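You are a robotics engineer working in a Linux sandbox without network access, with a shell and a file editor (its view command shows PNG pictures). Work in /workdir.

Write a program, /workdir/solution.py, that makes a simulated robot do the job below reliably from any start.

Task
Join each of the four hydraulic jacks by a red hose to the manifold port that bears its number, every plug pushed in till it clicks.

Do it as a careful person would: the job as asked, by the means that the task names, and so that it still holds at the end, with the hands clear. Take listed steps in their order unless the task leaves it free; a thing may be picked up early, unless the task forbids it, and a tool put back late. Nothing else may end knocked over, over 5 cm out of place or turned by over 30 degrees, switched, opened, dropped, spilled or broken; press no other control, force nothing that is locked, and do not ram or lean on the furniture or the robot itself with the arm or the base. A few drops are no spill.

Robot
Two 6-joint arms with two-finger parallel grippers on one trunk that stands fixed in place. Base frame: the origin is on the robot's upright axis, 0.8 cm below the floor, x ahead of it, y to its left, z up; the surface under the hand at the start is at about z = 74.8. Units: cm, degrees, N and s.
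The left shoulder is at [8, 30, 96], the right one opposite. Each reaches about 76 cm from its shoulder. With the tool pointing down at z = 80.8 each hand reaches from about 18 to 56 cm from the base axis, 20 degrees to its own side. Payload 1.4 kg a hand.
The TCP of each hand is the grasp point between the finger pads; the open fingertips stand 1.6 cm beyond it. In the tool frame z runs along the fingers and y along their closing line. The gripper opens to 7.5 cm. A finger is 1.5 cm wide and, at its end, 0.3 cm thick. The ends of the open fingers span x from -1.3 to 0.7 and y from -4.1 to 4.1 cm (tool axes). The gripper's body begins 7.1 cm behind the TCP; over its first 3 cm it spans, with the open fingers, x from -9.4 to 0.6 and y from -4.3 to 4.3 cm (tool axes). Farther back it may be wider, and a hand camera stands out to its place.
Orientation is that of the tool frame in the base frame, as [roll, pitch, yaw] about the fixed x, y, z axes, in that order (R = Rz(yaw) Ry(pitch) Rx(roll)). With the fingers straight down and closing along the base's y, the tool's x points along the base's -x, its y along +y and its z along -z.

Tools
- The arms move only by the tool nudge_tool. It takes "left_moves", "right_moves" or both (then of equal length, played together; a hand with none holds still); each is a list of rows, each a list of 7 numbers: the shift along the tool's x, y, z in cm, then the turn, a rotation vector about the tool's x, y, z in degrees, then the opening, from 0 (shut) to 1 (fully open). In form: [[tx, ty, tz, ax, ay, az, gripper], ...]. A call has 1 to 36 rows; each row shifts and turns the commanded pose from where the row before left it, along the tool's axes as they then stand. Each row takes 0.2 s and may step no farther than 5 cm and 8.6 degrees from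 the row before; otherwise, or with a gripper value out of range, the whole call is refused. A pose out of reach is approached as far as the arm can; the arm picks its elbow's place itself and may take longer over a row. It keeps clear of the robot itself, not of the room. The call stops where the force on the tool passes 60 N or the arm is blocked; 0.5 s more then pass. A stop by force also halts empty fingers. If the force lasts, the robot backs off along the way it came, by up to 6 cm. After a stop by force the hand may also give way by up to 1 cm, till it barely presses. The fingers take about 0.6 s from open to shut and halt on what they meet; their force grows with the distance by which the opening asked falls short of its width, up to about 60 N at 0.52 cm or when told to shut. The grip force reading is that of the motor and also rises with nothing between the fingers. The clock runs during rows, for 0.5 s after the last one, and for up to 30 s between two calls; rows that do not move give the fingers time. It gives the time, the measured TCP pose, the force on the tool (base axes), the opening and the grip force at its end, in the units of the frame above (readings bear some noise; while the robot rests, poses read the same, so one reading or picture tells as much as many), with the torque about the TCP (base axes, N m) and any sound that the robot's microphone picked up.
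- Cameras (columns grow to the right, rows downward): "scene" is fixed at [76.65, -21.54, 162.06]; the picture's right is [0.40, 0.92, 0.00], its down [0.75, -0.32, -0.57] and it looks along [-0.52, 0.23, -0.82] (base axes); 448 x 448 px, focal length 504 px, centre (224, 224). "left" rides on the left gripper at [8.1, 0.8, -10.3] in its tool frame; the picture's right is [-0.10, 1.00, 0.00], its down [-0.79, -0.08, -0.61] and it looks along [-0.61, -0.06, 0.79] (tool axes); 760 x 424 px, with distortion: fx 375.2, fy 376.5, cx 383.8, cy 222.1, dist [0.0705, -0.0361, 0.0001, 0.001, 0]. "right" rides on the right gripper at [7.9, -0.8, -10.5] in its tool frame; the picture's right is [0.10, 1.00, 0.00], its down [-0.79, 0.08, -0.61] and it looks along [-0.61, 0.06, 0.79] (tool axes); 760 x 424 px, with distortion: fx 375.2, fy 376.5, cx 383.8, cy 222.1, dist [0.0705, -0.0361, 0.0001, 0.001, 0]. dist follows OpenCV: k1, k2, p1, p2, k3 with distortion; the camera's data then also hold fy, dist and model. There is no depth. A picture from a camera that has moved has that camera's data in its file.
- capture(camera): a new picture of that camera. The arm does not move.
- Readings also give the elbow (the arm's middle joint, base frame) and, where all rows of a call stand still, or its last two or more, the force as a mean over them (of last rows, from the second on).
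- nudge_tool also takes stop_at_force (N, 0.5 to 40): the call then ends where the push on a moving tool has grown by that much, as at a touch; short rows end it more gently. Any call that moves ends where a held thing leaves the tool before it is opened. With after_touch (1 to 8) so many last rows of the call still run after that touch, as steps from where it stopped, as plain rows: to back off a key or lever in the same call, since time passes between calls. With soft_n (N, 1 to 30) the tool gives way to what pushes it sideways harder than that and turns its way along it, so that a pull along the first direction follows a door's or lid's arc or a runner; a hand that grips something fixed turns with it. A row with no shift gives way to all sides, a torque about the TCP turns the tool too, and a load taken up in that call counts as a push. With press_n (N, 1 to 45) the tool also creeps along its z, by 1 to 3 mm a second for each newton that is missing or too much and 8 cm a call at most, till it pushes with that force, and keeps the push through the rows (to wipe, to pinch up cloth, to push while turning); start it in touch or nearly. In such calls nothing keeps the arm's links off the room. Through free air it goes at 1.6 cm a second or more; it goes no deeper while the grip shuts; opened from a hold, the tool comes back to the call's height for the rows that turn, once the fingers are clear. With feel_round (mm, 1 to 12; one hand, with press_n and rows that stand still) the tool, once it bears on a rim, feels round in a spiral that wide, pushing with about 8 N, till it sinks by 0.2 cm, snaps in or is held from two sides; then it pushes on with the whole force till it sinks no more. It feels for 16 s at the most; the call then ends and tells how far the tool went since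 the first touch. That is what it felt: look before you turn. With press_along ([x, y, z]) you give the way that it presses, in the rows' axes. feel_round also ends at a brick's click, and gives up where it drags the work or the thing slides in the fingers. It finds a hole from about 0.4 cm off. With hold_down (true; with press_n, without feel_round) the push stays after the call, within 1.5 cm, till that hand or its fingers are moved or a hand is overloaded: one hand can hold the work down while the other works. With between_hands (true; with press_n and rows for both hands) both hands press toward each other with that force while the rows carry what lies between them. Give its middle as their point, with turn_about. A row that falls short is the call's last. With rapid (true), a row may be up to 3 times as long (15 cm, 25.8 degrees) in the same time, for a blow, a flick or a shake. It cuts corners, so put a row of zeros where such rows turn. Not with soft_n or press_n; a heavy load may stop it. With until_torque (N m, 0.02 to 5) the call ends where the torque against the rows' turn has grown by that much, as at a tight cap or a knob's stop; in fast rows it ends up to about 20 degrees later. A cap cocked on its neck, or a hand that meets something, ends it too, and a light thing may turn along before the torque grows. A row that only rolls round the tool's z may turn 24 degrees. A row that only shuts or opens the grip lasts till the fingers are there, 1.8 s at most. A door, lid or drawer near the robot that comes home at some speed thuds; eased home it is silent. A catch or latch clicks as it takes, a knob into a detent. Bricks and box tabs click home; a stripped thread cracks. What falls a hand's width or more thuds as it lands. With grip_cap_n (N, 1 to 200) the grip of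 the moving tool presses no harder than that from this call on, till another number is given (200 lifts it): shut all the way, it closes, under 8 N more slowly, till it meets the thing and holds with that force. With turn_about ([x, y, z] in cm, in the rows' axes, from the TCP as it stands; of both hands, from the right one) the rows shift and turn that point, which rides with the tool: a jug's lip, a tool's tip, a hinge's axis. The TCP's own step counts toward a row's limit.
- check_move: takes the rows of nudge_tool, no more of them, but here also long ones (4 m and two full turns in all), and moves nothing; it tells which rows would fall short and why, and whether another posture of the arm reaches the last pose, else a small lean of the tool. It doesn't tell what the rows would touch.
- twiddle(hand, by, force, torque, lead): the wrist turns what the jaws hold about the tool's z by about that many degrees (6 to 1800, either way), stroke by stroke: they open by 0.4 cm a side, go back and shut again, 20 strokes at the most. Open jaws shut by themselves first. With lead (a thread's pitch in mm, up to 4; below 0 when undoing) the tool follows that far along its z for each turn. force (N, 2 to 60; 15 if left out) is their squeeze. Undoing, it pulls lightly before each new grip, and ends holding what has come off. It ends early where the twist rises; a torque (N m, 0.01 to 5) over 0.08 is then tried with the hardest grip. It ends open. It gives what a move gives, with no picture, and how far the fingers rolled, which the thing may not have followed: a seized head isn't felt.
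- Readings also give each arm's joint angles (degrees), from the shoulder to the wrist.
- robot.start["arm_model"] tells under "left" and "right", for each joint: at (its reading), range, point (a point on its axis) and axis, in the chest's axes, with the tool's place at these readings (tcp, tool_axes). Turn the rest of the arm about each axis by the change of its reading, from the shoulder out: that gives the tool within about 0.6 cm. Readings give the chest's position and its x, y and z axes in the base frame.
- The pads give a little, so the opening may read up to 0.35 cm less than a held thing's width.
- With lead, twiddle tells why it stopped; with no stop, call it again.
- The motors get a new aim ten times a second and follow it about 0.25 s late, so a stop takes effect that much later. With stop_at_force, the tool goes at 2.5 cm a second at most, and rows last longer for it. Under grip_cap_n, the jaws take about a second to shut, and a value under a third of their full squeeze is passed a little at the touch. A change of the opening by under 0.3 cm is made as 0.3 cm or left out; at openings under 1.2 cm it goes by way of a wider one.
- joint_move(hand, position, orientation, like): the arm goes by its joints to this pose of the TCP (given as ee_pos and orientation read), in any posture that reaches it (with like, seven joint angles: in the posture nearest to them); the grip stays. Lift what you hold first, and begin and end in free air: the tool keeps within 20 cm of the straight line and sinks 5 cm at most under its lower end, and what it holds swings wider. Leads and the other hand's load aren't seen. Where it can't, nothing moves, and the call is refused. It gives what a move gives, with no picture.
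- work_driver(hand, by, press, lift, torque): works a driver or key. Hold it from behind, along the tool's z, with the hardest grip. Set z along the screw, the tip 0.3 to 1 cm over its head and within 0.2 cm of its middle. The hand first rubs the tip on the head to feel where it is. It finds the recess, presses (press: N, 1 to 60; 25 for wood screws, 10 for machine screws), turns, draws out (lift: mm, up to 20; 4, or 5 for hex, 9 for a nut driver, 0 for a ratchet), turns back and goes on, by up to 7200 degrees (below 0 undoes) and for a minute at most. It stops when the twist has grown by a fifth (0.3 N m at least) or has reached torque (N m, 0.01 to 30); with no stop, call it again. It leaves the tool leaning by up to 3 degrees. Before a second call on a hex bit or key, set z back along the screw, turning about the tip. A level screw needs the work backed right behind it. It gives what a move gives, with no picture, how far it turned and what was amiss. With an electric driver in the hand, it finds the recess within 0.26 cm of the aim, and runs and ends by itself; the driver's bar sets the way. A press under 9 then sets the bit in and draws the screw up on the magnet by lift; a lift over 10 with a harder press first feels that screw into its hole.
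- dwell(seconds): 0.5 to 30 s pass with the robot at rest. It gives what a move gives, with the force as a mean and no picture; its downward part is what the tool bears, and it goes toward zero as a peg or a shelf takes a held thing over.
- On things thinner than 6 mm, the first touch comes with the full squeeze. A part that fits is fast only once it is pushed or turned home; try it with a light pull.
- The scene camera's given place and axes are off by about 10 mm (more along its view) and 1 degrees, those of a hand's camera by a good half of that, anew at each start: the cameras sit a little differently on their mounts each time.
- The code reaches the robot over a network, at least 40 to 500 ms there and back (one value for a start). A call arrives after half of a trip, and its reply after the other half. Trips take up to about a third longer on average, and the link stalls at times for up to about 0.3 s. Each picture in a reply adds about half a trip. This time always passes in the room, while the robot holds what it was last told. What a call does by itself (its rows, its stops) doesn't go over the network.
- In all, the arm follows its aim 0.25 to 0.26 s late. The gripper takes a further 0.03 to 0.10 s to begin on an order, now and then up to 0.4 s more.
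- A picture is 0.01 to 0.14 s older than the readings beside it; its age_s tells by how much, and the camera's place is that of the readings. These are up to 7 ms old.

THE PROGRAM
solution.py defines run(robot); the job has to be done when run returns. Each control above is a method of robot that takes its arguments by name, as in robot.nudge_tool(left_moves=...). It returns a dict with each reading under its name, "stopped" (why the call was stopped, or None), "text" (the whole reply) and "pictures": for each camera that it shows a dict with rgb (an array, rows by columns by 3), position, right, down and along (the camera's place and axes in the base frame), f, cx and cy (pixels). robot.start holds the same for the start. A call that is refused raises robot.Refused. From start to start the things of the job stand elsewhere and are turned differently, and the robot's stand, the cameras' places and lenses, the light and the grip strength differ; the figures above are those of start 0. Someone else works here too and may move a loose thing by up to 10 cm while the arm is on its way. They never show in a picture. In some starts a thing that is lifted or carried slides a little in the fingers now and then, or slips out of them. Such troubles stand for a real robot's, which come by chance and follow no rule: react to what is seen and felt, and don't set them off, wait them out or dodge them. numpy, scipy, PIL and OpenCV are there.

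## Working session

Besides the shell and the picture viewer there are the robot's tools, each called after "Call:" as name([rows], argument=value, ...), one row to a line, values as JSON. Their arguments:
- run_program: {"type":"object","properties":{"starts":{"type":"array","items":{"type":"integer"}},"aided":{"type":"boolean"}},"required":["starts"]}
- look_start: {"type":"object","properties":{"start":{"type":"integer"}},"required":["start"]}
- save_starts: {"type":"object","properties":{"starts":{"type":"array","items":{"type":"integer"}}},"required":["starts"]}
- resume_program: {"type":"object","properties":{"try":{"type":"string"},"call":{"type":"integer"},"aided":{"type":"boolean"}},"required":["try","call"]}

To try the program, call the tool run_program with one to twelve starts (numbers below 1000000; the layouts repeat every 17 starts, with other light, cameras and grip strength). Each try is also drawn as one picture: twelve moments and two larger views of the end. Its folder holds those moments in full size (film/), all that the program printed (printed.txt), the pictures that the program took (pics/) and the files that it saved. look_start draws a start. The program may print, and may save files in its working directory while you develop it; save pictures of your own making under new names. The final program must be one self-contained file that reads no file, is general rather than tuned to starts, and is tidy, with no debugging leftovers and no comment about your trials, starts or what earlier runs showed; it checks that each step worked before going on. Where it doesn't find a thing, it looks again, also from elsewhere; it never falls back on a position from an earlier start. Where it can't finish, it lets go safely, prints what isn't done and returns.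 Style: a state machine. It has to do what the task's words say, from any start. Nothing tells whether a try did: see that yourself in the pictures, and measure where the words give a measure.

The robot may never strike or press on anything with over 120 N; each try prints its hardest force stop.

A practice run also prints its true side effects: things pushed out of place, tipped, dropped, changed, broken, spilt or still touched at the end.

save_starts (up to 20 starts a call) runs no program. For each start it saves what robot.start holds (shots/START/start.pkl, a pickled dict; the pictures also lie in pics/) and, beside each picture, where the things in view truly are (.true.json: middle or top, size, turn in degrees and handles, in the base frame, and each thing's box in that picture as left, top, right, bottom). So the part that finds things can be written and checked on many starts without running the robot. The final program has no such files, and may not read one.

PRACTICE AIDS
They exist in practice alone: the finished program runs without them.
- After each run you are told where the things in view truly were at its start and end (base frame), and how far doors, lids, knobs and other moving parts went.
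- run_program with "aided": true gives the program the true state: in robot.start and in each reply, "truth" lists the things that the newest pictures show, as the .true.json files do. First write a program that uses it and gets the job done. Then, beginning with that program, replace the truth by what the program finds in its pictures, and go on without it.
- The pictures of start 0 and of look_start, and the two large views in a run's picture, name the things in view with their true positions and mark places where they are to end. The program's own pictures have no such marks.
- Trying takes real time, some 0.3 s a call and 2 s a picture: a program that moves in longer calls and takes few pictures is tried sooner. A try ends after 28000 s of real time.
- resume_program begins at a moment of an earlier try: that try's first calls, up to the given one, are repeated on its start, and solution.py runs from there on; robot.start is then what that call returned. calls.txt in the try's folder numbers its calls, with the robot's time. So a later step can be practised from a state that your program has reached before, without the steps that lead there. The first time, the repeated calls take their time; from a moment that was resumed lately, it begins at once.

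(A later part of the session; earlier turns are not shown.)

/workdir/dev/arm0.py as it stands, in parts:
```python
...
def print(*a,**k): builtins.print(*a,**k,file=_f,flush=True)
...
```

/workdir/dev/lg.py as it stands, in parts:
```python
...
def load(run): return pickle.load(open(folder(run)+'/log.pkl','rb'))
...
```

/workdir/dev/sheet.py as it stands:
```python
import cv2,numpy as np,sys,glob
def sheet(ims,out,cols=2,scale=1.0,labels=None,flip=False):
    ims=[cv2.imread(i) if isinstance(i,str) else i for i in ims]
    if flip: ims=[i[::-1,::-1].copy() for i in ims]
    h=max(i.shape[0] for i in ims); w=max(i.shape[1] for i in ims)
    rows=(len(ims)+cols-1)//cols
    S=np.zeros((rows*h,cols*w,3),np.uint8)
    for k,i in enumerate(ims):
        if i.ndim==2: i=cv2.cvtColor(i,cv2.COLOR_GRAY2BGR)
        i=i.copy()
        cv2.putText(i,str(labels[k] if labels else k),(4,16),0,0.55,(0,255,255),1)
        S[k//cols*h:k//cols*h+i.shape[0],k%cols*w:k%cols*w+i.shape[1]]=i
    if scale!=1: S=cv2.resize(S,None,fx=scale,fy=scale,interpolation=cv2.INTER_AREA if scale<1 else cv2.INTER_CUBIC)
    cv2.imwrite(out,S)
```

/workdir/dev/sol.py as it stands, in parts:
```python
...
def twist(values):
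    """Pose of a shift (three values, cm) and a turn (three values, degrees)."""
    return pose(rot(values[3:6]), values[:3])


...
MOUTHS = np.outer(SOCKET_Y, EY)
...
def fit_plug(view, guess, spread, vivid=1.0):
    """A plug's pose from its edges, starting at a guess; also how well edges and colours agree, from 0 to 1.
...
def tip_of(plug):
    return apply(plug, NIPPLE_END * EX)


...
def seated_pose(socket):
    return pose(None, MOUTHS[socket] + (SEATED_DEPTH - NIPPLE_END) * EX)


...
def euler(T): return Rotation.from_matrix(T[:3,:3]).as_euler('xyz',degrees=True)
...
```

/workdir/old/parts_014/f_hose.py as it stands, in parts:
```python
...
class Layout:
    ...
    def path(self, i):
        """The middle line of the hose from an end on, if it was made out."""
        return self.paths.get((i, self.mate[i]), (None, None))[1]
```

Call:
run_program(starts=[240,243,248])

```text
start 240: the program ran to its end; ended at 1815 s after 1118 calls; force stops 0; side effects: none; picture: runs/034_start240/film.png
truly, at the start (base frame, cm): red hydraulic hose middle [35.3, 20.1, 74.7]; hose plug middle [46.4, 16.1, 75.2], turned -95.0 degrees; hose plug middle [47.0, 22.1, 75.2], turned -95.0 degrees; red hydraulic hose middle [30.8, -5.3, 74.7]; hose plug middle [42.7, -4.9, 75.2], turned -73.0 degrees; hose plug middle [40.9, 0.8, 75.2], turned -73.0 degrees; red hydraulic hose middle [30.8, -14.5, 74.7]; hose plug middle [43.1, -10.5, 75.2], turned -85.0 degrees; hose plug middle [40.7, -22.6, 75.2], turned -115.0 degrees; red hydraulic hose middle [31.6, -29.2, 74.7]; hose plug middle [42.7, -34.4, 75.2], turned -127.0 degrees; hose plug middle [39.6, -36.5, 75.2], turned -113.0 degrees; gear wheel middle [32.1, 42.2, 74.9], turned -77.0 degrees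; top plate middle [46.9, 34.9, 75.3], turned -97.0 degrees
truly, at the end (base frame, cm): red hydraulic hose middle [40.0, 9.2, 77.7]; hose plug middle [48.7, -3.2, 79.0], turned -98.0 degrees; hose plug middle [51.3, 19.2, 79.0], turned -95.0 degrees; red hydraulic hose middle [38.5, 7.0, 77.5]; hose plug middle [49.2, 1.3, 79.0], turned -97.0 degrees; hose plug middle [50.3, 10.3, 79.0], turned -96.0 degrees; red hydraulic hose middle [35.8, -15.7, 77.5]; hose plug middle [47.5, -12.4, 79.0], turned -97.0 degrees; hose plug middle [46.5, -21.4, 79.0], turned -97.0 degrees; red hydraulic hose middle [36.8, -17.8, 78.9]; hose plug middle [48.1, -7.9, 79.0], turned -96.0 degrees; hose plug middle [45.4, -30.3, 79.0], turned -98.0 degrees; gear wheel middle [32.1, 42.2, 74.9], turned -77.0 degrees; top plate middle [46.9, 34.9, 75.3], turned -97.0 degrees
231 SAB unregistered 0
235 SETBACK sab
293 TUG True
368 SAB recover latched 3
372 SETBACK the plug slipped out of the fingers
419 TUG False
436 TUG True
532 SETBACK the plug was not held well
567 SETBACK the plug slipped out of the fingers
621 SAB half in 5
625 SETBACK sab
662 SETBACK the plug slipped out of the fingers
695 SETBACK the plug slipped out of the fingers
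733 SETBACK a plug stays hemmed in
875 SAB unregistered 1
879 SETBACK sab
935 TUG True
991 SETBACK a plug stays hemmed in
1078 SAB on ferrule 7
1087 SETBACK the plug slipped out of the fingers
1129 TUG True
1165 SETBACK the plug slipped out of the fingers
1197 SETBACK a plug stays hemmed in
1241 SAB half in 4
1245 SETBACK sab
1273 SETBACK the plug is no longer where it was
1322 SETBACK a plug stays hemmed in
1554 SAB recover latched 4
1560 SETBACK the plug slipped out of the fingers
1600 TUG True
1652 SAB half in 5
1656 SETBACK sab
1700 SETBACK the plug is no longer where it was
1738 SETBACK a plug stays hemmed in
All four jacks are joined to their ports.
1815 0:34 3:28 2:28 1:19 7:15 6:28 4:34 5:19 views 351 real 2269 cpu 322

start 243: the program ran to its end; ended at 771 s after 724 calls; force stops 0; side effects: none; picture: runs/034_start243/film.png
truly, at the start (base frame, cm): red hydraulic hose middle [27.2, 21.1, 75.5]; hose plug middle [32.0, 10.0, 75.9], turned -136.0 degrees; hose plug middle [38.9, 16.4, 75.9], turned -128.0 degrees; red hydraulic hose middle [33.0, 9.6, 75.5]; hose plug middle [44.5, 6.6, 75.9], turned -90.0 degrees; hose plug middle [44.5, 12.6, 75.9], turned -90.0 degrees; red hydraulic hose middle [29.7, -11.4, 75.5]; hose plug middle [42.6, -10.3, 75.9], turned -101.0 degrees; hose plug middle [37.7, -21.2, 75.9], turned -123.0 degrees; red hydraulic hose middle [28.6, -33.6, 75.5]; hose plug middle [37.5, -24.8, 75.9], turned -63.0 degrees; hose plug middle [41.2, -34.6, 75.9], turned -78.0 degrees; top plate middle [43.5, 34.5, 76.0], turned -91.0 degrees; filter candle middle [40.0, 47.3, 82.1], turned -91.0 degrees; filter candle middle [34.4, 47.4, 82.1], turned -91.0 degrees; gear wheel middle [28.1, 40.3, 75.6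], turned -71.0 degrees
truly, at the end (base frame, cm): red hydraulic hose middle [39.0, 8.1, 78.8]; hose plug middle [49.0, -3.3, 79.7], turned -92.0 degrees; hose plug middle [49.4, 19.3, 79.7], turned -90.0 degrees; red hydraulic hose middle [37.8, 6.0, 78.2]; hose plug middle [49.1, 1.3, 79.7], turned -91.0 degrees; hose plug middle [49.3, 10.4, 79.7], turned -91.0 degrees; red hydraulic hose middle [37.4, -16.9, 78.0]; hose plug middle [48.8, -12.5, 79.7], turned -91.0 degrees; hose plug middle [48.6, -21.6, 79.7], turned -91.0 degrees; red hydraulic hose middle [38.5, -19.1, 78.8]; hose plug middle [48.8, -8.0, 79.7], turned -90.0 degrees; hose plug middle [48.4, -30.6, 79.7], turned -93.0 degrees; filter candle middle [34.4, 47.4, 82.1], turned -91.0 degrees; gear wheel middle [28.1, 40.3, 75.6], turned -71.0 degrees; filter candle middle [40.0, 47.3, 82.1], turned -91.0 degrees; filter candle middle [34.6, 53.0, 82.1], turned -91.0 degrees
94 SAB unregistered 2
97 SETBACK sab
143 TUG True
199 SAB recover latched 0
203 SETBACK the plug slipped out of the fingers
236 TUG True
282 SAB half in 3
285 SETBACK sab
404 SAB unregistered 4
408 SETBACK sab
439 TUG True
480 SAB on ferrule 6
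488 SETBACK the plug slipped out of the fingers
518 TUG True
555 SAB half in 5
558 SETBACK sab
636 SAB recover latched 3
640 SETBACK the plug slipped out of the fingers
669 TUG True
708 SAB half in 1
711 SETBACK sab
All four jacks are joined to their ports.
770 2:28 0:34 7:28 4:28 6:28 5:28 3:28 1:34 views 266 real 1096 cpu 143

start 248: the program ran to its end; ended at 996 s after 750 calls; force stops 0; side effects: none; picture: runs/034_start248/film.png
truly, at the start (base frame, cm): red hydraulic hose middle [28.0, 30.4, 74.2]; hose plug middle [39.3, 33.9, 74.7], turned -58.0 degrees; hose plug middle [36.1, 39.0, 74.7], turned -58.0 degrees; red hydraulic hose middle [26.5, 12.0, 74.2]; hose plug middle [38.2, 12.4, 74.7], turned -69.0 degrees; hose plug middle [37.1, 16.8, 74.7], turned -82.0 degrees; red hydraulic hose middle [27.1, 1.9, 74.2]; hose plug middle [36.7, 8.7, 74.7], turned -69.0 degrees; hose plug middle [38.9, 3.1, 74.7], turned -69.0 degrees; red hydraulic hose middle [29.2, -21.1, 74.2]; hose plug middle [32.6, -8.3, 74.7], turned -32.0 degrees; hose plug middle [42.2, -18.9, 74.7], turned -62.0 degrees; top plate middle [35.1, 54.7, 74.8], turned -82.0 degrees; gear wheel middle [19.0, 58.2, 74.4], turned -62.0 degrees; filter candle middle [29.8, 66.8, 80.8], turned -82.0 degrees
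truly, at the end (base frame, cm): red hydraulic hose middle [34.6, 28.1, 77.5]; hose plug middle [46.1, 18.2, 78.5], turned -84.0 degrees; hose plug middle [43.3, 40.6, 78.5], turned -81.0 degrees; red hydraulic hose middle [33.8, 25.9, 76.8]; hose plug middle [45.5, 22.7, 78.4], turned -82.0 degrees; hose plug middle [44.5, 31.8, 78.5], turned -82.0 degrees; red hydraulic hose middle [36.8, 3.0, 76.6]; hose plug middle [47.2, 9.0, 78.4], turned -83.0 degrees; hose plug middle [48.6, 0.0, 78.5], turned -82.0 degrees; red hydraulic hose middle [38.4, 0.9, 77.4]; hose plug middle [46.8, 13.6, 78.5], turned -81.0 degrees; hose plug middle [49.8, -8.8, 78.5], turned -84.0 degrees; top plate middle [35.1, 54.7, 74.8], turned -82.0 degrees; gear wheel middle [19.0, 58.2, 74.4], turned -62.0 degrees; candle holder middle [26.6, 69.2, 74.9], turned -82.0 degrees
145 SAB unregistered 0
149 SETBACK sab
190 TUG True
243 SAB recover latched 2
248 SETBACK the plug slipped out of the fingers
288 TUG True
334 SAB half in 3
338 SETBACK sab
479 SAB unregistered 5
483 SETBACK sab
523 TUG True
609 SAB on ferrule 4
619 SETBACK the plug slipped out of the fingers
660 TUG False
662 MISS 4
698 SETBACK a plug has come out
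741 SAB half in 6
745 SETBACK sab
847 SAB recover latched 3
851 SETBACK the plug slipped out of the fingers
889 TUG True
932 SAB half in 1
936 SETBACK sab
All four jacks are joined to their ports.
996 0:28 2:15 7:15 5:15 4:15 4:11m 6:19 3:19 1:19 views 268 real 1304 cpu 148
```

```bash
cd /workdir; cat dev/story.sh dev/cut.sh; bash dev/story.sh 034_start240 480 1815 | cut -c1-190 | head -230
```

```text
#!/bin/bash
grep "SETBACK\| drag \|chose\|pinched\|MISS\|!!" /workdir/runs/$1/log.txt | grep -v "== \|heard" | awk -v a=${2:-0} -v b=${3:-9999} '$1>=a && $1<=b' | sed -E 's/ c[0-9]+ / /; s/ +/ /g; s/\[ /[/g; s/ \]/]/g; s/ False//; s/Grip.turn=/(/; s/tilt=|back=//g; s/SETBACK/SB/' | grep -v "could not be pulled" | cut -c1-120
#!/bin/bash
# run from to
awk -v a=$2 -v b=$3 '$1>=a && $1<=b' /workdir/runs/$1/log.txt | sed -E 's/ c[0-9]+ / /; s/ +/ /g; s/\[ /[/g; s/ \]/]/g' | cut -c1-${4:-135}
 488 v90 chose [-9.9 -8.11 -3.84] -38 for 2 (-24, 30, 0) 8 
 532 v95 SB the plug was not held well
 537 v96 chose [-3.36 -29.33 -3.96] -29 for 4 (0, 30, 0) 6 [-8. -20.] 
 562 v99 !! right ['stopped in row 5 (right hand): the held thing left the tool; the commanded pose is now the'] F [-0.4
 567 v100 SB the plug slipped out of the fingers
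 572 v101 chose [-6.06 -5.34 -3.88] -1 for 5 (0, 30, 0) 0 
 625 v117 SB sab
 630 v118 chose [-11.1 -1.93 -3.85] -18 for 2 (0, 30, 0) 5 
 657 v121 !! left ['stopped in row 4 (left hand): the held thing left the tool; the commanded pose is now the '] F [-0.8
 662 v122 SB the plug slipped out of the fingers
 666 v123 chose [-4.55 -29.6 -3.9] -32 for 4 (0, 30, 1.8) 1 [-8. -20.] 
 691 v125 !! right ['stopped in row 5 (right hand): the held thing left the tool; the commanded pose is now the'] F [-0.
 695 v126 SB the plug slipped out of the fingers
 701 v127 chose [-11.07 -1.64 -3.87] -22 for 2 (0, 30, 0) 2 
 711 v127 drag left [-14.12 -0.43] 158 plug [-11.07 -1.64] to [-10.88 1.03] 9 1
 727 v129 pinched 1.14
 733 v129 SB a plug stays hemmed in
 748 v131 chose [-10.84 0.67 -3.87] -15 for 2 (0, 30, 0) 0 
 825 v148 chose [-3.19 12.65 -3.82] 3 for 1 (0, 30, 0) 0 
 879 v162 SB sab
 933 v174 !! left ['stopped in row 4 (left hand): the arm was blocked; the commanded pose is now the measured '] F [-2.5
 957 v179 chose [-4.85 -29.86 -3.93] -33 for 4 (-18, 30, 1.8) 0 [-8. -20.] 
 957 v179 drag right [-9.39 -31.02] 162 plug [-6.26 -32.06] to [-7.52 -33.67] -6 1
 985 v182 pinched 1.14
 991 v182 SB a plug stays hemmed in
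 997 v183 chose [-4.64 -29.76 -3.95] -32 for 4 (0, 30, 0) 0 [-8. -20.] 
 1032 v186 chose [-7.46 -33.48 -3.91] -18 for 7 (0, 30, 0) 0 
 1087 v200 SB the plug slipped out of the fingers
 1126 v211 !! right ['stopped in row 4 (right hand): the arm was blocked; the commanded pose is now the measured'] F [-5
 1142 v215 chose [-3.55 -7.36 -3.86] -19 for 5 (0, 30, 0) 0 
 1160 v217 !! right ['stopped in row 5 (right hand): the held thing left the tool; the commanded pose is now the'] F [-0
 1165 v218 SB the plug slipped out of the fingers
 1170 v219 chose [-4.06 -7.78 -3.89] -21 for 5 (-12, 30, 0) 0 
 1170 v219 drag right [-7.14 -6.62] 159 plug [-4.06 -7.78] to [-5.24 -9.46] -6 1
 1191 v221 pinched 1.14
 1197 v221 SB a plug stays hemmed in
 1202 v222 chose [-3.92 -17.94 -3.85] 13 for 4 (0, 30, 0) 2 
 1245 v233 SB sab
 1250 v234 chose [1.1 -2.27 -3.5] 21 for 4 (0, 30, 1.8) 5 
 1273 v238 SB the plug is no longer where it was
 1289 v240 chose [-3.9 -6.93 -3.96] 40 for 4 (-12, 36, 0) 5 
 1300 v240 drag right [-9.87 -7.94] 154 plug [-5.53 -10.31] to [-11.5 -7.82] 9 4
 1315 v242 !! right ['stopped in row 1 (right hand): the held thing left the tool; the commanded pose is now the'] F [0.
 1315 v242 pinched 0.62
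 1322 v242 SB a plug stays hemmed in
 1337 v244 chose [-8.2 -13.53 -3.89] -8 for 6 (0, 30, 0) 0 
 1453 v266 chose [-10.35 -6.02 -3.71] 74 for 4 (24, 30, 0) 41 UNSURE
 1494 v269 chose [-7.88 -12.21 -3.93] 44 for 4 (-12, 30, 0) 7 
 1560 v290 SB the plug slipped out of the fingers
 1612 v305 chose [-5.16 -5.99 -3.88] 28 for 5 (0, 36, 0) 6 
 1656 v317 SB sab
 1681 v322 chose [1.33 -6.17 -3.48] 2 for 5 (18, 30, 3.8) 5 
 1700 v326 SB the plug is no longer where it was
 1706 v327 chose [-2.45 -7.03 -0.04] 1 for 5 (-12, 30, 0) 0 
 1706 v327 drag right [-5.68 -6.84] 161 plug [-2.45 -7.03] to [-2.98 -12.23] -18 3
 1732 v330 pinched 1.17
 1738 v330 SB a plug stays hemmed in
 1743 v331 chose [-2.29 -9.07 -3.89] 4 for 5 (12, 30, 0) 0 
```

```bash
cd /workdir; bash dev/cut.sh 034_start248 600 700 | cut -c1-190; bash dev/cut.sh 034_start240 385 440 | cut -c1-190
```

```text
 600 v143 held q 0.83 n 4 tip [0.32 -0.04 0.14] ang [-7.96 -1.25 -0.61] H [1.01 -0.01 -0.71] tilt 34.8 w 2.08
 602 v143 push 3 () kept 3 click 0 trim [0. 0. 0.]
 602 v144 held q 0.87 n 3 tip [0.45 -0.03 0.11] ang [-7.69 -0.53 -0.37] H [0.96 -0.01 -0.7] tilt 35.3 w 2.08
 604 v144 push 7 () kept 7 click 0 trim [0. 0.24 0.18]
 604 v145 held q 0.89 n 2 tip [0.99 0. 0.04] ang [-6.48 -0.05 -0.13] H [1. -0.01 -0.72] tilt 36.0 w 2.08
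 606 v145 push 11 () kept 11 click 0 trim [0. 0.44 0.31]
 606 v146 held q 0.91 n 2 tip [1.13 0.01 0.01] ang [-7.6 1.27 0.04] H [0.98 -0. -0.72] tilt 36.4 w 2.08
 608 v146 !! right ['heard: snap'] F [-15.4, -1.8, -0.3]
 608 v146 push 15 () kept 15 click 1 trim [0. -0.1 0.29]
 609 v146 == release right 4
 609 v146 SAB on ferrule 4
 614 v146 == recover right 4
 619 v147 SETBACK the plug slipped out of the fingers
 619 v147 == survey right 4
 624 v148 survey right 8 missing 0 surplus 0 sure [1, 1, 1, 1, 1, 1, 1, 1] [24, 41]
 624 v148 == choose right 4
 624 v148 options [(4, 'l', 26, 1, Grip(turn=0, tilt=30, back=0)), (3, 'l', 27, 11, Grip(turn=0, tilt=30, back=0)), (1, 'l', 40, 0, Gri
 624 v148 == regrasp right 4
 634 v149 lying q 0.95 4 [-1.16 -2.39 -0.06] [34.26 1.36 1.08]
 636 v150 lying q 0.86 4 [-1.16 -2.38 -0.06] [34.42 -0.65 1.47]
 636 v150 miss [0.31 0.29]
 637 v151 lying q 0.82 4 [-1.14 -2.37 -0.08] [34.06 -0.84 1.47]
 637 v151 miss [-0.08 0.01]
 640 v151 down [-0.05 0.05 -0.08]
 641 v151 down [0.18 -0.22 0.12]
 643 v152 held q 0.89 n 4 tip [1.55 0.03 -0.03] ang [33.57 -0.3 2.28] H [1.13 -0.03 -0.89] tilt 29.9 w 1.87
 643 v152 == push left 4
 645 v153 held q 0.91 n 4 tip [1.56 0.04 -0.] ang [30.68 -1.57 1.77] H [1.16 -0.02 -0.87] tilt 30.6 w 1.86
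 647 v153 push 3 () kept 3 click 0 trim [0. 0. 0.]
 647 v154 held q 0.89 n 4 tip [1.56 0.02 -0.03] ang [32.34 -0.61 0.] H [1.14 -0.02 -0.88] tilt 30.6 w 1.86
 648 v154 push 7 () kept 7 click 0 trim [0. 0.48 -0.05]
 648 v155 held q 0.91 n 4 tip [1.6 0.01 -0.06] ang [32.12 0.48 0.08] H [1.17 -0.03 -0.9] tilt 30.6 w 1.86
 650 v155 push 11 () kept 11 click 0 trim [0. 0.22 -0.13]
 650 v156 held q 0.91 n 4 tip [1.62 0.02 -0.06] ang [32.8 0.57 0.13] H [1.17 -0.02 -0.89] tilt 30.8 w 1.86
 652 v156 push 15 () kept 15 click 0 trim [0. -0.03 -0.21]
 652 v157 held q 0.91 n 4 tip [1.62 0.02 -0.06] ang [32.19 0.44 0.25] H [1.17 -0.02 -0.88] tilt 30.8 w 1.85
 653 v157 push 19 () kept 19 click 0 trim [0. -0.26 -0.35]
 653 v158 held q 0.89 n 4 tip [1.62 0.02 -0.06] ang [31.65 0.37 0.13] H [1.15 -0.02 -0.89] tilt 30.7 w 1.85
 655 v158 push 19 (28,) kept 19 click 0 trim [0. -0.47 -0.45]
 655 v159 held q 0.89 n 4 tip [1.57 0.02 -0.05] ang [31.65 0.29 0.36] H [1.12 -0.02 -0.87] tilt 30.9 w 1.85
 657 v159 push 19 (34,) kept 19 click 0 trim [0. -0.6 -0.63]
 657 v160 held q 0.91 n 4 tip [1.62 0.01 -0.09] ang [31.58 0.83 -0.05] H [1.18 -0.02 -0.85] tilt 32.0 w 1.85
 660 v160 !! left ['heard: pop'] F [-0.7, -0.7, 0.8]
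 660 v161 held q 0.82 n 0 tip [-6.67 1.63 -3.46] ang [34.25 15.91 -2.58] H [0.98 -0.01 -0.79] tilt 30.5 w 1.84
 660 v161 TUG False
 662 v161 == withdraw left 4
 662 v161 MISS 4
 662 v162 held q 0.85 n 0 tip [-6.85 1.5 -3.52] ang [33.85 16.71 -2.66] H [1.03 -0.02 -0.82] tilt 30.3 w 1.84
 666 v163 held q 0.85 n 5 tip [-2.4 0.5 -0.32] ang [30.93 0.82 0.21] H [0.96 -0.01 -0.78] tilt 30.2 w 1.84
 668 v164 held q 0.94 n 4 tip [-1.58 -0.11 0.01] ang [31.91 -0.63 0.31] H [0.99 0. -0.8] tilt 30.1 w 1.84
 668 v165 held q 0.94 n 4 tip [-1.57 -0.11 0.01] ang [32.03 -0.64 0.26] H [1. 0. -0.79] tilt 30.1 w 1.84
 668 v165 == align left 4
 670 v166 held q 0.88 n 3 tip [-1.77 -0.27 -0.04] ang [30.24 0.11 -0.93] H [0.96 -0.01 -0.8] tilt 30.3 w 1.84
 671 v167 held q 0.85 n 4 tip [-1.08 -0.02 0.25] ang [31.67 -0.31 0.37] H [0.95 0.01 -0.77] tilt 30.2 w 1.84
 673 v168 held q 0.88 n 4 tip [-0.38 0.09 -0.06] ang [32.03 -0.02 0.07] H [0.98 0. -0.81] tilt 30.1 w 1.84
 673 v168 == push left 4
 675 v169 held q 0.88 n 4 tip [0.15 0.01 -0.01] ang [31.43 0.97 -0.56] H [1.01 -0.02 -0.83] tilt 30.4 w 1.84
 677 v170 held q 0.88 n 4 tip [0.27 0.06 0.01] ang [31.56 0.72 0.13] H [1.01 -0.01 -0.82] tilt 30.5 w 1.84
 679 v170 push 3 () kept 3 click 0 trim [0. 0. 0.]
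 679 v171 held q 0.94 n 4 tip [0.41 0.04 0.01] ang [31.29 0.55 -0.04] H [1.02 -0.01 -0.8] tilt 30.8 w 1.84
 681 v171 push 7 () kept 7 click 0 trim [0. -0.23 -0.03]
 681 v172 held q 0.91 n 4 tip [0.9 0.13 0.27] ang [32.42 -3.66 0.97] H [0.98 0.02 -0.76] tilt 27.5 w 1.83
 683 v172 !! left ['heard: snap'] F [-14.1, -1.9, 3.1]
 683 v172 push 11 () kept 11 click 1 trim [0. 1.97 -0.61]
 684 v172 == release left 4
 688 v173 seated 4 q 0.94 7 [1.6 -0.02 -0.09] [28.5 1.16 0.77] False
 688 v173 == survey left 4
 688 v173 == inspect left 4
 691 v174 seated 0 q 0.89 6 [1.56 0.05 -0.06] [-1.11 -0. 1.37] False
 693 v175 seated 2 q 0.89 8 [1.52 -0.05 0.08] [-2.85 -3.05 -0.22] False
 695 v176 seated 4 q 0.92 6 [1.63 0. -0.11] [27.54 0.82 0.73] False
 695 v176 seated 5 q 0.88 6 [1.41 -0.03 0.03] [-0.32 -2.18 -0.35] False
 698 v177 seated 7 q 0.88 5 [1.72 -0.06 -0.27] [2.21 0.91 -0.7] False
 698 v177 SETBACK a plug has come out
 698 v177 == survey left 4
 390 v67 lying q 0.95 8 [-1.46 2.35 0.12] [32.41 1.83 -1.65]
 392 v68 lying q 0.95 8 [-1.51 2.34 0.16] [29.98 1.87 -2.3]
 392 v68 miss [-0.11 0.1]
 395 v68 down [-0.09 0.01 -0.12]
 396 v68 down [0.02 -0.03 0.11]
 398 v69 held q 0.88 n 7 tip [1.25 -0.01 -0.01] ang [31.33 1.78 -1.43] H [1.43 -0.01 -0.92] tilt 32.0 w 1.82
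 398 v69 == push left 3
 400 v70 held q 0.91 n 7 tip [1.25 0. 0.03] ang [32.76 -0.07 -0.73] H [1.45 0. -0.91] tilt 33.5 w 1.81
 402 v70 push 3 () kept 3 click 0 trim [0. 0. 0.]
 402 v71 held q 0.88 n 7 tip [1.27 0. 0.03] ang [34.06 0.69 -0.9] H [1.46 0.01 -0.92] tilt 33.3 w 1.81
 404 v71 push 7 () kept 7 click 0 trim [0. -0.24 0.36]
 404 v72 held q 0.89 n 7 tip [1.29 0. 0.03] ang [35.75 0.58 -0.77] H [1.48 -0. -0.92] tilt 33.1 w 1.81
 407 v72 push 11 () kept 11 click 0 trim [0. -0.57 0.77]
 407 v73 held q 0.86 n 6 tip [1.32 -0.25 0.11] ang [34.21 -0.41 -3.74] H [1.5 -0.02 -0.91] tilt 32.2 w 1.81
 409 v73 push 15 () kept 15 click 0 trim [0. -0.32 3.01]
 409 v74 held q 0.83 n 6 tip [1.24 -0.03 -0.01] ang [36.64 1.49 -0.31] H [1.42 0.02 -0.91] tilt 33.8 w 1.81
 411 v74 push 19 () kept 19 click 0 trim [0. -1.21 3.19]
 411 v75 held q 0.86 n 6 tip [1.25 0.01 -0.02] ang [34.95 1.76 0.18] H [1.43 0.03 -0.89] tilt 34.4 w 1.82
 413 v75 push 19 (28,) kept 19 click 0 trim [0. -2.09 3.17]
 413 v76 held q 0.83 n 5 tip [1.26 -0.01 0.01] ang [35.23 1.15 -0.3] H [1.42 0.03 -0.88] tilt 35.4 w 1.82
 416 v76 push 19 (34,) kept 19 click 0 trim [0. -2.39 3.17]
 416 v77 held q 0.89 n 5 tip [1.37 -0.04 -0.] ang [35.85 0.74 -0.57] H [1.46 0.02 -0.9] tilt 36.2 w 1.82
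 419 v78 held q 0.86 n 5 tip [1.27 -0.03 -0.03] ang [34.94 1.68 -0.55] H [1.4 0.03 -0.88] tilt 37.1 w 1.82
 419 v78 TUG False
 422 v78 push 3 () kept 3 click 0 trim [0. 0. 0.]
 422 v79 held q 0.95 n 5 tip [1.34 -0.06 -0.01] ang [31.65 0.56 -0.82] H [1.44 0.02 -0.89] tilt 36.5 w 1.82
 424 v79 push 7 () kept 7 click 0 trim [0. -0.34 0.49]
 424 v80 held q 0.89 n 5 tip [1.39 -0.05 -0.03] ang [32.12 0.49 -0.7] H [1.5 0.02 -0.92] tilt 36.5 w 1.82
 426 v80 push 11 () kept 11 click 0 trim [0. -0.64 0.94]
 426 v81 held q 0.84 n 5 tip [1.42 -0.07 -0.02] ang [32.62 0.45 -0.88] H [1.53 0.02 -0.92] tilt 36.6 w 1.82
 428 v81 push 15 () kept 15 click 0 trim [0. -0.89 1.43]
 428 v82 held q 0.86 n 5 tip [1.4 -0.08 -0.01] ang [33.27 0.53 -0.89] H [1.51 0.02 -0.9] tilt 36.8 w 1.82
 430 v82 push 19 () kept 19 click 0 trim [0. -1.13 1.92]
 430 v83 held q 0.89 n 5 tip [1.4 -0.07 -0.02] ang [32.28 0.58 -0.83] H [1.51 0.03 -0.9] tilt 36.9 w 1.82
 432 v83 push 19 (33, 33) kept 19 click 0 trim [0. -1.39 2.38]
 432 v84 held q 0.92 n 5 tip [1.52 -0.19 0.06] ang [29.57 -0.47 -2.01] H [1.59 0.02 -0.92] tilt 36.3 w 1.83
 436 v85 held q 0.89 n 5 tip [1.34 0. -0.03] ang [27.4 0.98 0.04] H [1.46 0.04 -0.9] tilt 37.8 w 1.83
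 436 v85 TUG True
 438 v85 == release left 3
```

```bash
cd /workdir; bash dev/cut.sh 034_start240 505 568 | cut -c1-150; echo; bash dev/cut.sh 034_start240 648 662; echo;  bash dev/cut.sh 034_start240 1150 1166; echo; bash dev/cut.sh 034_start240 1236 1290; echo; bash dev/cut.sh 034_start240 1645 1707
```

```text
 505 v92 lying q 0.92 3 [-10.09 -8.14 -3.67] [-1.52 3.68 -34.32]
 505 v92 miss [0.21 0.14]
 507 v93 lying q 0.94 4 [-10.09 -8.13 -3.65] [-1.5 3.47 -34.31]
 507 v93 miss [-0.03 0.16]
 509 v93 down [-0.02 -0.16 0.33]
 511 v93 down [0.21 -0.16 0.33]
 512 v93 down [0.18 -0.26 0.17]
 516 v93 lifted [-0.02 0.31 -0.37] 1.78
 516 v94 held q 0.98 n 3 tip [-9.21 -17.39 -1.2] ang [28.14 -8.57 -57.81] H [1.49 -0.02 -2.02] tilt 20.2 w 1.78
 516 v94 == recover left 2
 526 v95 down [0.04 -0.05 0.6]
 528 v95 down [0.24 -0.18 1.04]
 532 v95 SETBACK the plug was not held well
 532 v95 == survey left 2
 537 v96 survey left 6 missing 0 surplus 0 sure [1, 1, 1, 1, 1, 1] [80, 91]
 537 v96 == choose left 2
 537 v96 options [(4, 'rP', 40, 6, Grip(turn=0, tilt=30, back=0)), (5, 'r', 44, 0, Grip(turn=0, tilt=30, back=0)), (2, 'l', 39, 0, Grip
 537 v96 chose [-3.36 -29.33 -3.96] -29 for 4 Grip(turn=0, tilt=30, back=0) 6 [-8. -20.] 
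 537 v96 == grasp left 4
 551 v97 lying q 0.87 2 [-3.28 -29.4 -3.93] [-0.82 0.83 -29.94]
 553 v98 lying q 0.9 0 [-3.3 -29.56 -3.86] [-1.1 1.02 -30.28]
 553 v98 miss [-0.26 -0.15]
 555 v99 lying q 0.97 0 [-3.24 -29.58 -3.86] [-1.14 0.86 -30.21]
 555 v99 miss [0.14 -0.01]
 557 v99 down [-0.27 -0.16 -0.16]
 558 v99 down [0.05 0.04 0.2]
 562 v99 !! right ['stopped in row 5 (right hand): the held thing left the tool; the commanded pose is now the'] F [-0.4, 0.0, -0.7]
 562 v99 lifted [-0.3 -0.06 -0.05] 0.0
 562 v99 == recover right 4
 567 v100 SETBACK the plug slipped out of the fingers
 567 v100 == survey right 4

 648 v120 lying q 0.92 5 [-11.05 -2.06 -3.79] [-1.51 0.7 -15.79]
 648 v120 miss [-0.05 -0.1]
 650 v120 down [0.12 -0.16 0.29]
 651 v120 down [-0.04 0.01 0.25]
 655 v120 lifted [-0.05 0.34 -0.29] 2.05
 655 v121 held q 0.89 n 6 tip [-9.16 -9.22 -0.8] ang [-1.92 0.41 -15.96] H [1.2 -0.01 -0.87] tilt 29.9 w 2.05
 655 v121 == carry left 2
 657 v121 !! left ['stopped in row 4 (left hand): the held thing left the tool; the commanded pose is now the '] F [-0.8, 1.6, 0.2]
 657 v121 carried [-4.07 -9.82 0.59]
 657 v121 == recover left 2
 662 v122 SETBACK the plug slipped out of the fingers
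 662 v122 == survey left 2

 1151 v216 lying q 0.95 3 [-3.26 -7.44 -3.95] [0.76 0. -16.93]
 1153 v217 lying q 0.97 3 [-3.25 -7.44 -3.95] [-0.41 -0.23 -17.33]
 1153 v217 miss [-0.13 -0.03]
 1155 v217 down [0.07 -0.13 0.04]
 1156 v217 down [-0.05 0.06 0.23]
 1160 v217 !! right ['stopped in row 5 (right hand): the held thing left the tool; the commanded pose is now the'] F [-0.6, -0.5, -0.7]
 1160 v217 lifted [0.06 -0.01 0.06] 0.0
 1160 v217 == recover right 5
 1165 v218 SETBACK the plug slipped out of the fingers
 1165 v218 == survey right 5

 1237 v232 held q 0.98 n 5 tip [0.3 0.06 0.05] ang [-9.82 -0.63 1.08] H [1.37 -0.01 -0.76] tilt 28.0 w 2.04
 1239 v232 push 3 () kept 3 click 0 trim [0. 0. 0.]
 1239 v233 held q 0.98 n 5 tip [0.37 0.06 0.06] ang [-9.73 -0.56 0.73] H [1.34 -0.01 -0.75] tilt 27.9 w 2.03
 1241 v233 SAB half in 4
 1245 v233 SETBACK sab
 1245 v233 == survey right 4
 1250 v234 survey right 9 missing 0 surplus 0 sure [1, 1, 1, 1] [41, 44]
 1250 v234 == choose right 4
 1250 v234 options [(4, 'r', 42, 5, Grip(turn=0, tilt=30, back=1.8)), (6, 'r', 64, 0, Grip(turn=0, tilt=30, back=0)), (4, 'rP', 53, 5, 
 1250 v234 chose [1.1 -2.27 -3.5] 21 for 4 Grip(turn=0, tilt=30, back=1.8) 5 False 
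 1250 v234 == grasp right 4
 1259 v235 lying q 0.1 4 [1.42 -4.24 -3.14] [-18.82 -17.31 23.92]
 1263 v236 lying q 0.13 5 [2.24 -1.67 -2.48] [-4.4 -18.52 21.08]
 1268 v237 lying q 0.12 5 [2.4 -1.04 -2.72] [-17.28 -13.1 15.91]
 1273 v238 lying q 0.03 7 [3.13 -2.68 -2.69] [-13.91 -20.49 19.15]
 1273 v238 SETBACK the plug is no longer where it was
 1273 v238 == survey right 4
 1279 v239 survey right 8 missing 1 surplus -1 sure [0, 1, 1] [10, 22]
 1289 v240 survey left 9 missing 0 surplus -1 sure [1, 1, 1, 1] [65, 71]
 1289 v240 == choose left 4
 1289 v240 options [(4, 'r', 12, 5, Grip(turn=-12, tilt=36, back=0)), (4, 'rP', 23, 5, Grip(turn=-12, tilt=36, back=0)), (6, 'r', 74, 0
 1289 v240 chose [-3.9 -6.93 -3.96] 40 for 4 Grip(turn=-12, tilt=36, back=0) 5 False 
 1289 v240 == drag left 4

 1645 v315 held q 0.84 n 4 tip [0.16 -0.02 0.08] ang [-4.92 0.15 -0.32] H [0.99 -0.02 -0.71] tilt 36.2 w 2.05
 1647 v316 held q 0.87 n 4 tip [0.31 -0.03 0.17] ang [-5.63 -1.11 -0.02] H [1.07 -0.02 -0.72] tilt 34.7 w 2.05
 1650 v316 push 3 () kept 3 click 0 trim [0. 0. 0.]
 1650 v317 held q 0.85 n 4 tip [0.51 -0.01 0.17] ang [-5.59 -0.9 0.36] H [1.15 -0.01 -0.74] tilt 34.3 w 2.05
 1652 v317 SAB half in 5
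 1656 v317 SETBACK sab
 1656 v317 == survey right 5
 1661 v318 survey right 4 missing 0 surplus 1 sure [1, 1] []
 1661 v318 == inspect right 5
 1668 v319 seated 0 q 0.88 5 [1.51 0.01 -0.] [60.36 0.1 1.5] False
 1668 v319 seated 1 q 0.88 5 [1.63 -0.05 -0.18] [27.49 2.16 0.42] False
 1671 v320 seated 2 q 0.89 5 [1.59 -0.02 -0.09] [1.47 1.06 -0.2] False
 1671 v320 seated 3 q 0.91 5 [1.57 -0.08 -0.04] [25.91 0.42 -1.94] False
 1678 v321 seated 4 q 0.88 5 [1.4 0.16 0.1] [-21.02 1.38 2.58] False
 1681 v322 seated 6 q 0.89 5 [1.57 0. -0.03] [59.5 0.13 0.03] False
 1681 v322 seated 7 q 0.97 5 [1.61 -0.05 -0.11] [-0.54 0.22 -1.47] False
 1681 v322 == choose right 5
 1681 v322 options [(5, 'r', 48, 5, Grip(turn=18, tilt=30, back=3.8))]
 1681 v322 chose [1.33 -6.17 -3.48] 2 for 5 Grip(turn=18, tilt=30, back=3.8) 5 False 
 1681 v322 == grasp right 5
 1686 v323 lying q 0.01 4 [1.29 -5.08 -3.64] [5.58 -15.74 -2.91]
 1690 v324 lying q 0.6 3 [0.5 -7.28 -3.67] [-12.72 -18.46 -0.87]
 1695 v325 lying q 0.43 5 [0.23 -4.86 -3.46] [-5.53 -18.03 -0.91]
 1700 v326 lying q 0.05 5 [1.35 -4.98 -3.33] [-11.35 -14.27 -3.96]
 1700 v326 SETBACK the plug is no longer where it was
 1700 v326 == survey right 5
 1706 v327 survey right 3 missing 0 surplus 0 sure [1, 1] []
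 1706 v327 == choose right 5
 1706 v327 options [(5, 'r', 2, 0, Grip(turn=-12, tilt=30, back=0))]
 1706 v327 chose [-2.45 -7.03 -0.04] 1 for 5 Grip(turn=-12, tilt=30, back=0) 0 False 
 1706 v327 == drag right 5
 1706 v327 drag right [-5.68 -6.84] 161 plug [-2.45 -7.03] to [-2.98 -12.23] -18 3
```

```bash
cd /workdir; ls dev; sed -n 1,40p dev/lay.py; cat dev/common.py 2>/dev/null | head -50
```

```text
__pycache__
arm0.py
ba.pkl
base.py
build.sh
cam.py
cross.pkl
cut.sh
dbg.py
digits.py
e1.py
e2.py
e3.py
e4.py
ed.py
exp1.py
exp2.py
exp_push.py
final.py
fing0.py
fing1.py
fing2.py
firsts.txt
hz.py
hz2.py
kin.py
lay.py
layouts.pkl
lg.py
obs.pkl
pm.py
raw.py
recon.py
recon2.py
recon3.py
resume.txt
sab.py
sheet.py
sol.py
story.sh
t_all.py
t_all2.py
t_ba.py
t_ba2.py
t_clear.py
t_cm.py
t_col.py
t_cross.py
t_cross2.py
t_cross3.py
t_cross4.py
t_dims.py
t_dims2.py
t_drag.py
t_ext.py
t_find.py
t_find2.py
t_fuzz.py
t_held.py
t_lab.py
t_lag.py
t_lag2.py
t_mate.py
t_miss.py
t_plan.py
t_reach.py
t_reach2.py
t_red.py
t_rep.py
t_rep2.py
t_rig.py
t_scale.py
t_seq.py
t_show.py
t_stiff.py
t_things.py
t_touch.py
t_trace.py
t_trace2.py
t_track.py
tools.py
top.py
import sys; sys.path.insert(0,'/workdir/dev')
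from lg import *
from PIL import Image
def draw(layouts,titles,out='/workdir/v/show.png',cols=4,S=5):
    W,H=int(80*S),int(40*S); ims=[]
    for y,t in zip(layouts,titles):
        im=np.full((H,W,3),255,np.uint8)
        P=lambda p:np.int32(np.stack([(40-np.asarray(p)[...,1])*S,(7-np.asarray(p)[...,0])*S],-1))
        for x in range(-30,6,5): cv2.line(im,tuple(P([x,40])),tuple(P([x,-40])),(230,230,230))
        for k in range(8): cv2.rectangle(im,tuple(P([0,SOCKET_Y[k]+1.3])),tuple(P([3,SOCKET_Y[k]-1.3])),(130,130,130),-1)
        for h,c in zip(y['hoses'],[(200,0,0),(0,0,200),(200,0,200),(0,150,150)]): cv2.polylines(im,[P(h['line'])],False,c,2,cv2.LINE_AA)
        for h in y['hoses']:
            for T,s,sure in zip(h['plugs'],h['sockets'],h['sure']):
                cv2.line(im,tuple(P(apply(T,-2.75*EX))),tuple(P(apply(T,2.75*EX))),(0,0,0),2)
                cv2.line(im,tuple(P(apply(T,-0.4*EX))),tuple(P(apply(T,0.4*EX))),(0,160,0) if s is not None else (220,170,0) if sure else (190,190,190),int(1.8*S))
                if s is None and T[2,3]>PLUG_Z+0.35: cv2.putText(im,'%.1f'%(T[2,3]-PLUG_Z),tuple(P(T[:3,3])+[8,0]),0,0.35,(0,0,255))
        cv2.putText(im,str(t),(3,13),0,0.42,(0,0,0)); cv2.rectangle(im,(0,0),(W-1,H-1),(0,0,0))
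        ims.append(im)
    while len(ims)%cols: ims.append(ims[0]*0+255)
    Image.fromarray(np.vstack([np.hstack(ims[i:i+cols]) for i in range(0,len(ims),cols)])).save(out)
if __name__=='__main__':
    Ls=[];ts=[]
    for r in sys.argv[1:]:
        r,_,sl=r.partition(':'); Y=list(enumerate(state(r)['layouts']))
        if sl: Y=[Y[int(k)] for k in sl.split(",") if int(k)<len(Y)]
        Ls+=[y for _,y in Y]; ts+=['%s #%d v%s'%(r,k,y['views']) for k,y in Y]
    draw(Ls,ts)
```

```bash
cd /workdir; cat dev/lg.py; cat > dev/t_hang.py <<'EOF'
import sys; sys.path.insert(0,'/workdir/dev')
from lg import *
for run,items in (('034_start240',[(118,5),(234,4),(239,4),(318,5),(327,5)]),):
    L=load(run)
    for k,s in items:
        v=view(L[k])
        print(run,k,s)
        for x in (-0.2,-0.6,-1.0):
            T,q=max((fit_plug(v, seated_pose(s) @ twist([x, 0, 0, roll, 0, 0]), [0.5, 0.1, 0.15, 12, 5, 3]) for roll in (0,30)),key=lambda f:f[1])
            print('  ',x,round(q,2),tip_of(T)-MOUTHS[s],euler(T))
EOF
python dev/t_hang.py
```

```text
import sys,pickle,glob; sys.path.insert(0,'/workdir/dev')
from sol import *
from sheet import sheet
def folder(run): return sorted(glob.glob(f'/workdir/runs/*{run}'))[-1]
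def load(run): return pickle.load(open(folder(run)+'/log.pkl','rb'))
def state(run): return pickle.load(open(folder(run)+'/state.pkl','rb'))
def getview(e):
    v=View.__new__(View); v.rgb=cv2.imdecode(e['jpg'],1); v.K=e['K']; v.dist=e['dist']; v.given=e['given']; v.T=e['T']; v.q=e['q']
    v.size=np.array(v.rgb.shape[1::-1]); v.clear=cv2.imdecode(e['clear'],0); v.tone=tones(v); return v
def getarms(start,xs):
    class R: pass
    r=R(); r.start=start; arms=[Arm(r,s) for s in ('left','right')]
    for a,x in zip(arms,xs): a.calibration.x=x
    return arms
def gethoses(y,run=None):
    out=[]
    for d in y['hoses']: h=Hose.__new__(Hose); h.traced=True; h.guesses=[T for T,s in zip(d["plugs"],d["sure"]) if s is None]; h.upper=None; h.__dict__.update(d); out.append(h)
    for h,d in zip(out,y['hoses']):
        if run and 'upper' not in d and upper_end(np.c_[h.line,h.line[:,0]]) is not None:
            L=load(run); cs=[sample(hose_map(v,h.plugs),v.project(h.line)) for v in (getview(L[i]) for i in y['views'])]
            h.upper=upper_end(np.c_[h.line,min(cs,key=np.mean)])
    return out
def overlay(im,v,T,col=(0,255,0)):
    P,Tn=plug_edges(apply(inv(T),v.T[:3,3]))
    for p,t in zip(P,Tn):
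        a,b=v.project(apply(T,[p-0.08*t,p+0.08*t])); cv2.line(im,tuple(np.int32(a*16)),tuple(np.int32(b*16)),col,1,cv2.LINE_AA,4)
if __name__=='__main__':
    L=load(sys.argv[1]); Y=state(sys.argv[1])['layouts']; ims=[]; idx=[int(a) for a in sys.argv[2:]]
    for i in idx:
        e=L[i]; v=getview(e); im=v.rgb[...,::-1].copy()
        if e['marks'] is not None:
            for p in e['marks'][1]: cv2.circle(im,tuple(np.int32(p)),3,(0,255,0),1)
        for y in Y:
            if i in y['views']:
                for h in y['hoses']:
                    cv2.polylines(im,[np.int32(v.project(h['line'])*16)],False,(255,255,0),1,cv2.LINE_AA,4)
                    for T in h['plugs']: cv2.circle(im,tuple(np.int32(v.project(T[:3,3]))),2,(255,0,0),-1)
        ims.append(im)
    sheet(ims,'/workdir/v/show.png',min(2,len(ims)),1.0 if len(ims)<=4 else 0.8,labels=idx,flip=True)Traceback (most recent call last):
  File "/workdir/dev/t_hang.py", line 6, in <module>
    v=view(L[k])
      ^^^^
NameError: name 'view' is not defined. Did you mean: 'View'?
```

```bash
cd /workdir; sed -i 's/v=view(/v=getview(/' dev/t_hang.py; python dev/t_hang.py
```

```text
034_start240 118 5
   -0.2 0.06 [2.08 0.12 0.01] [19.22  1.22  5.11]
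   -0.6 0.07 [2.02 0.13 0.05] [19.44  1.23  5.63]
   -1.0 0.07 [ 1.95 -0.11  0.1 ] [ 6.24  2.21 -3.15]
034_start240 234 4
   -0.2 0.05 [ 0.65 -0.12  0.16] [37.16 -4.18 -5.36]
   -0.6 0.02 [ 0.8  -0.6  -0.26] [21.83 -1.91 -1.6 ]
   -1.0 0.3 [ 0.7  -0.16 -0.08] [36.67 -6.62 10.47]
034_start240 239 4
   -0.2 0.02 [ 2.01  0.03 -0.29] [41.16  7.86  1.07]
   -0.6 0.02 [ 1.98  0.03 -0.27] [40.82  8.01  1.18]
   -1.0 0.02 [ 1.95  0.05 -0.26] [40.16  8.53  1.5 ]
034_start240 318 5
   -0.2 0.8 [0.37 0.   0.17] [51.46 -4.37  1.95]
   -0.6 0.79 [0.39 0.01 0.15] [-7.49 -4.52  2.02]
   -1.0 0.8 [ 0.28 -0.01  0.21] [51.62 -3.87  1.94]
034_start240 327 5
   -0.2 0.79 [ 0.28 -0.09  0.36] [54.   -8.42  0.64]
   -0.6 0.81 [ 0.34 -0.07  0.35] [-4.97 -9.22  0.72]
   -1.0 0.79 [ 0.21 -0.11  0.39] [53.76 -7.91  0.78]
```

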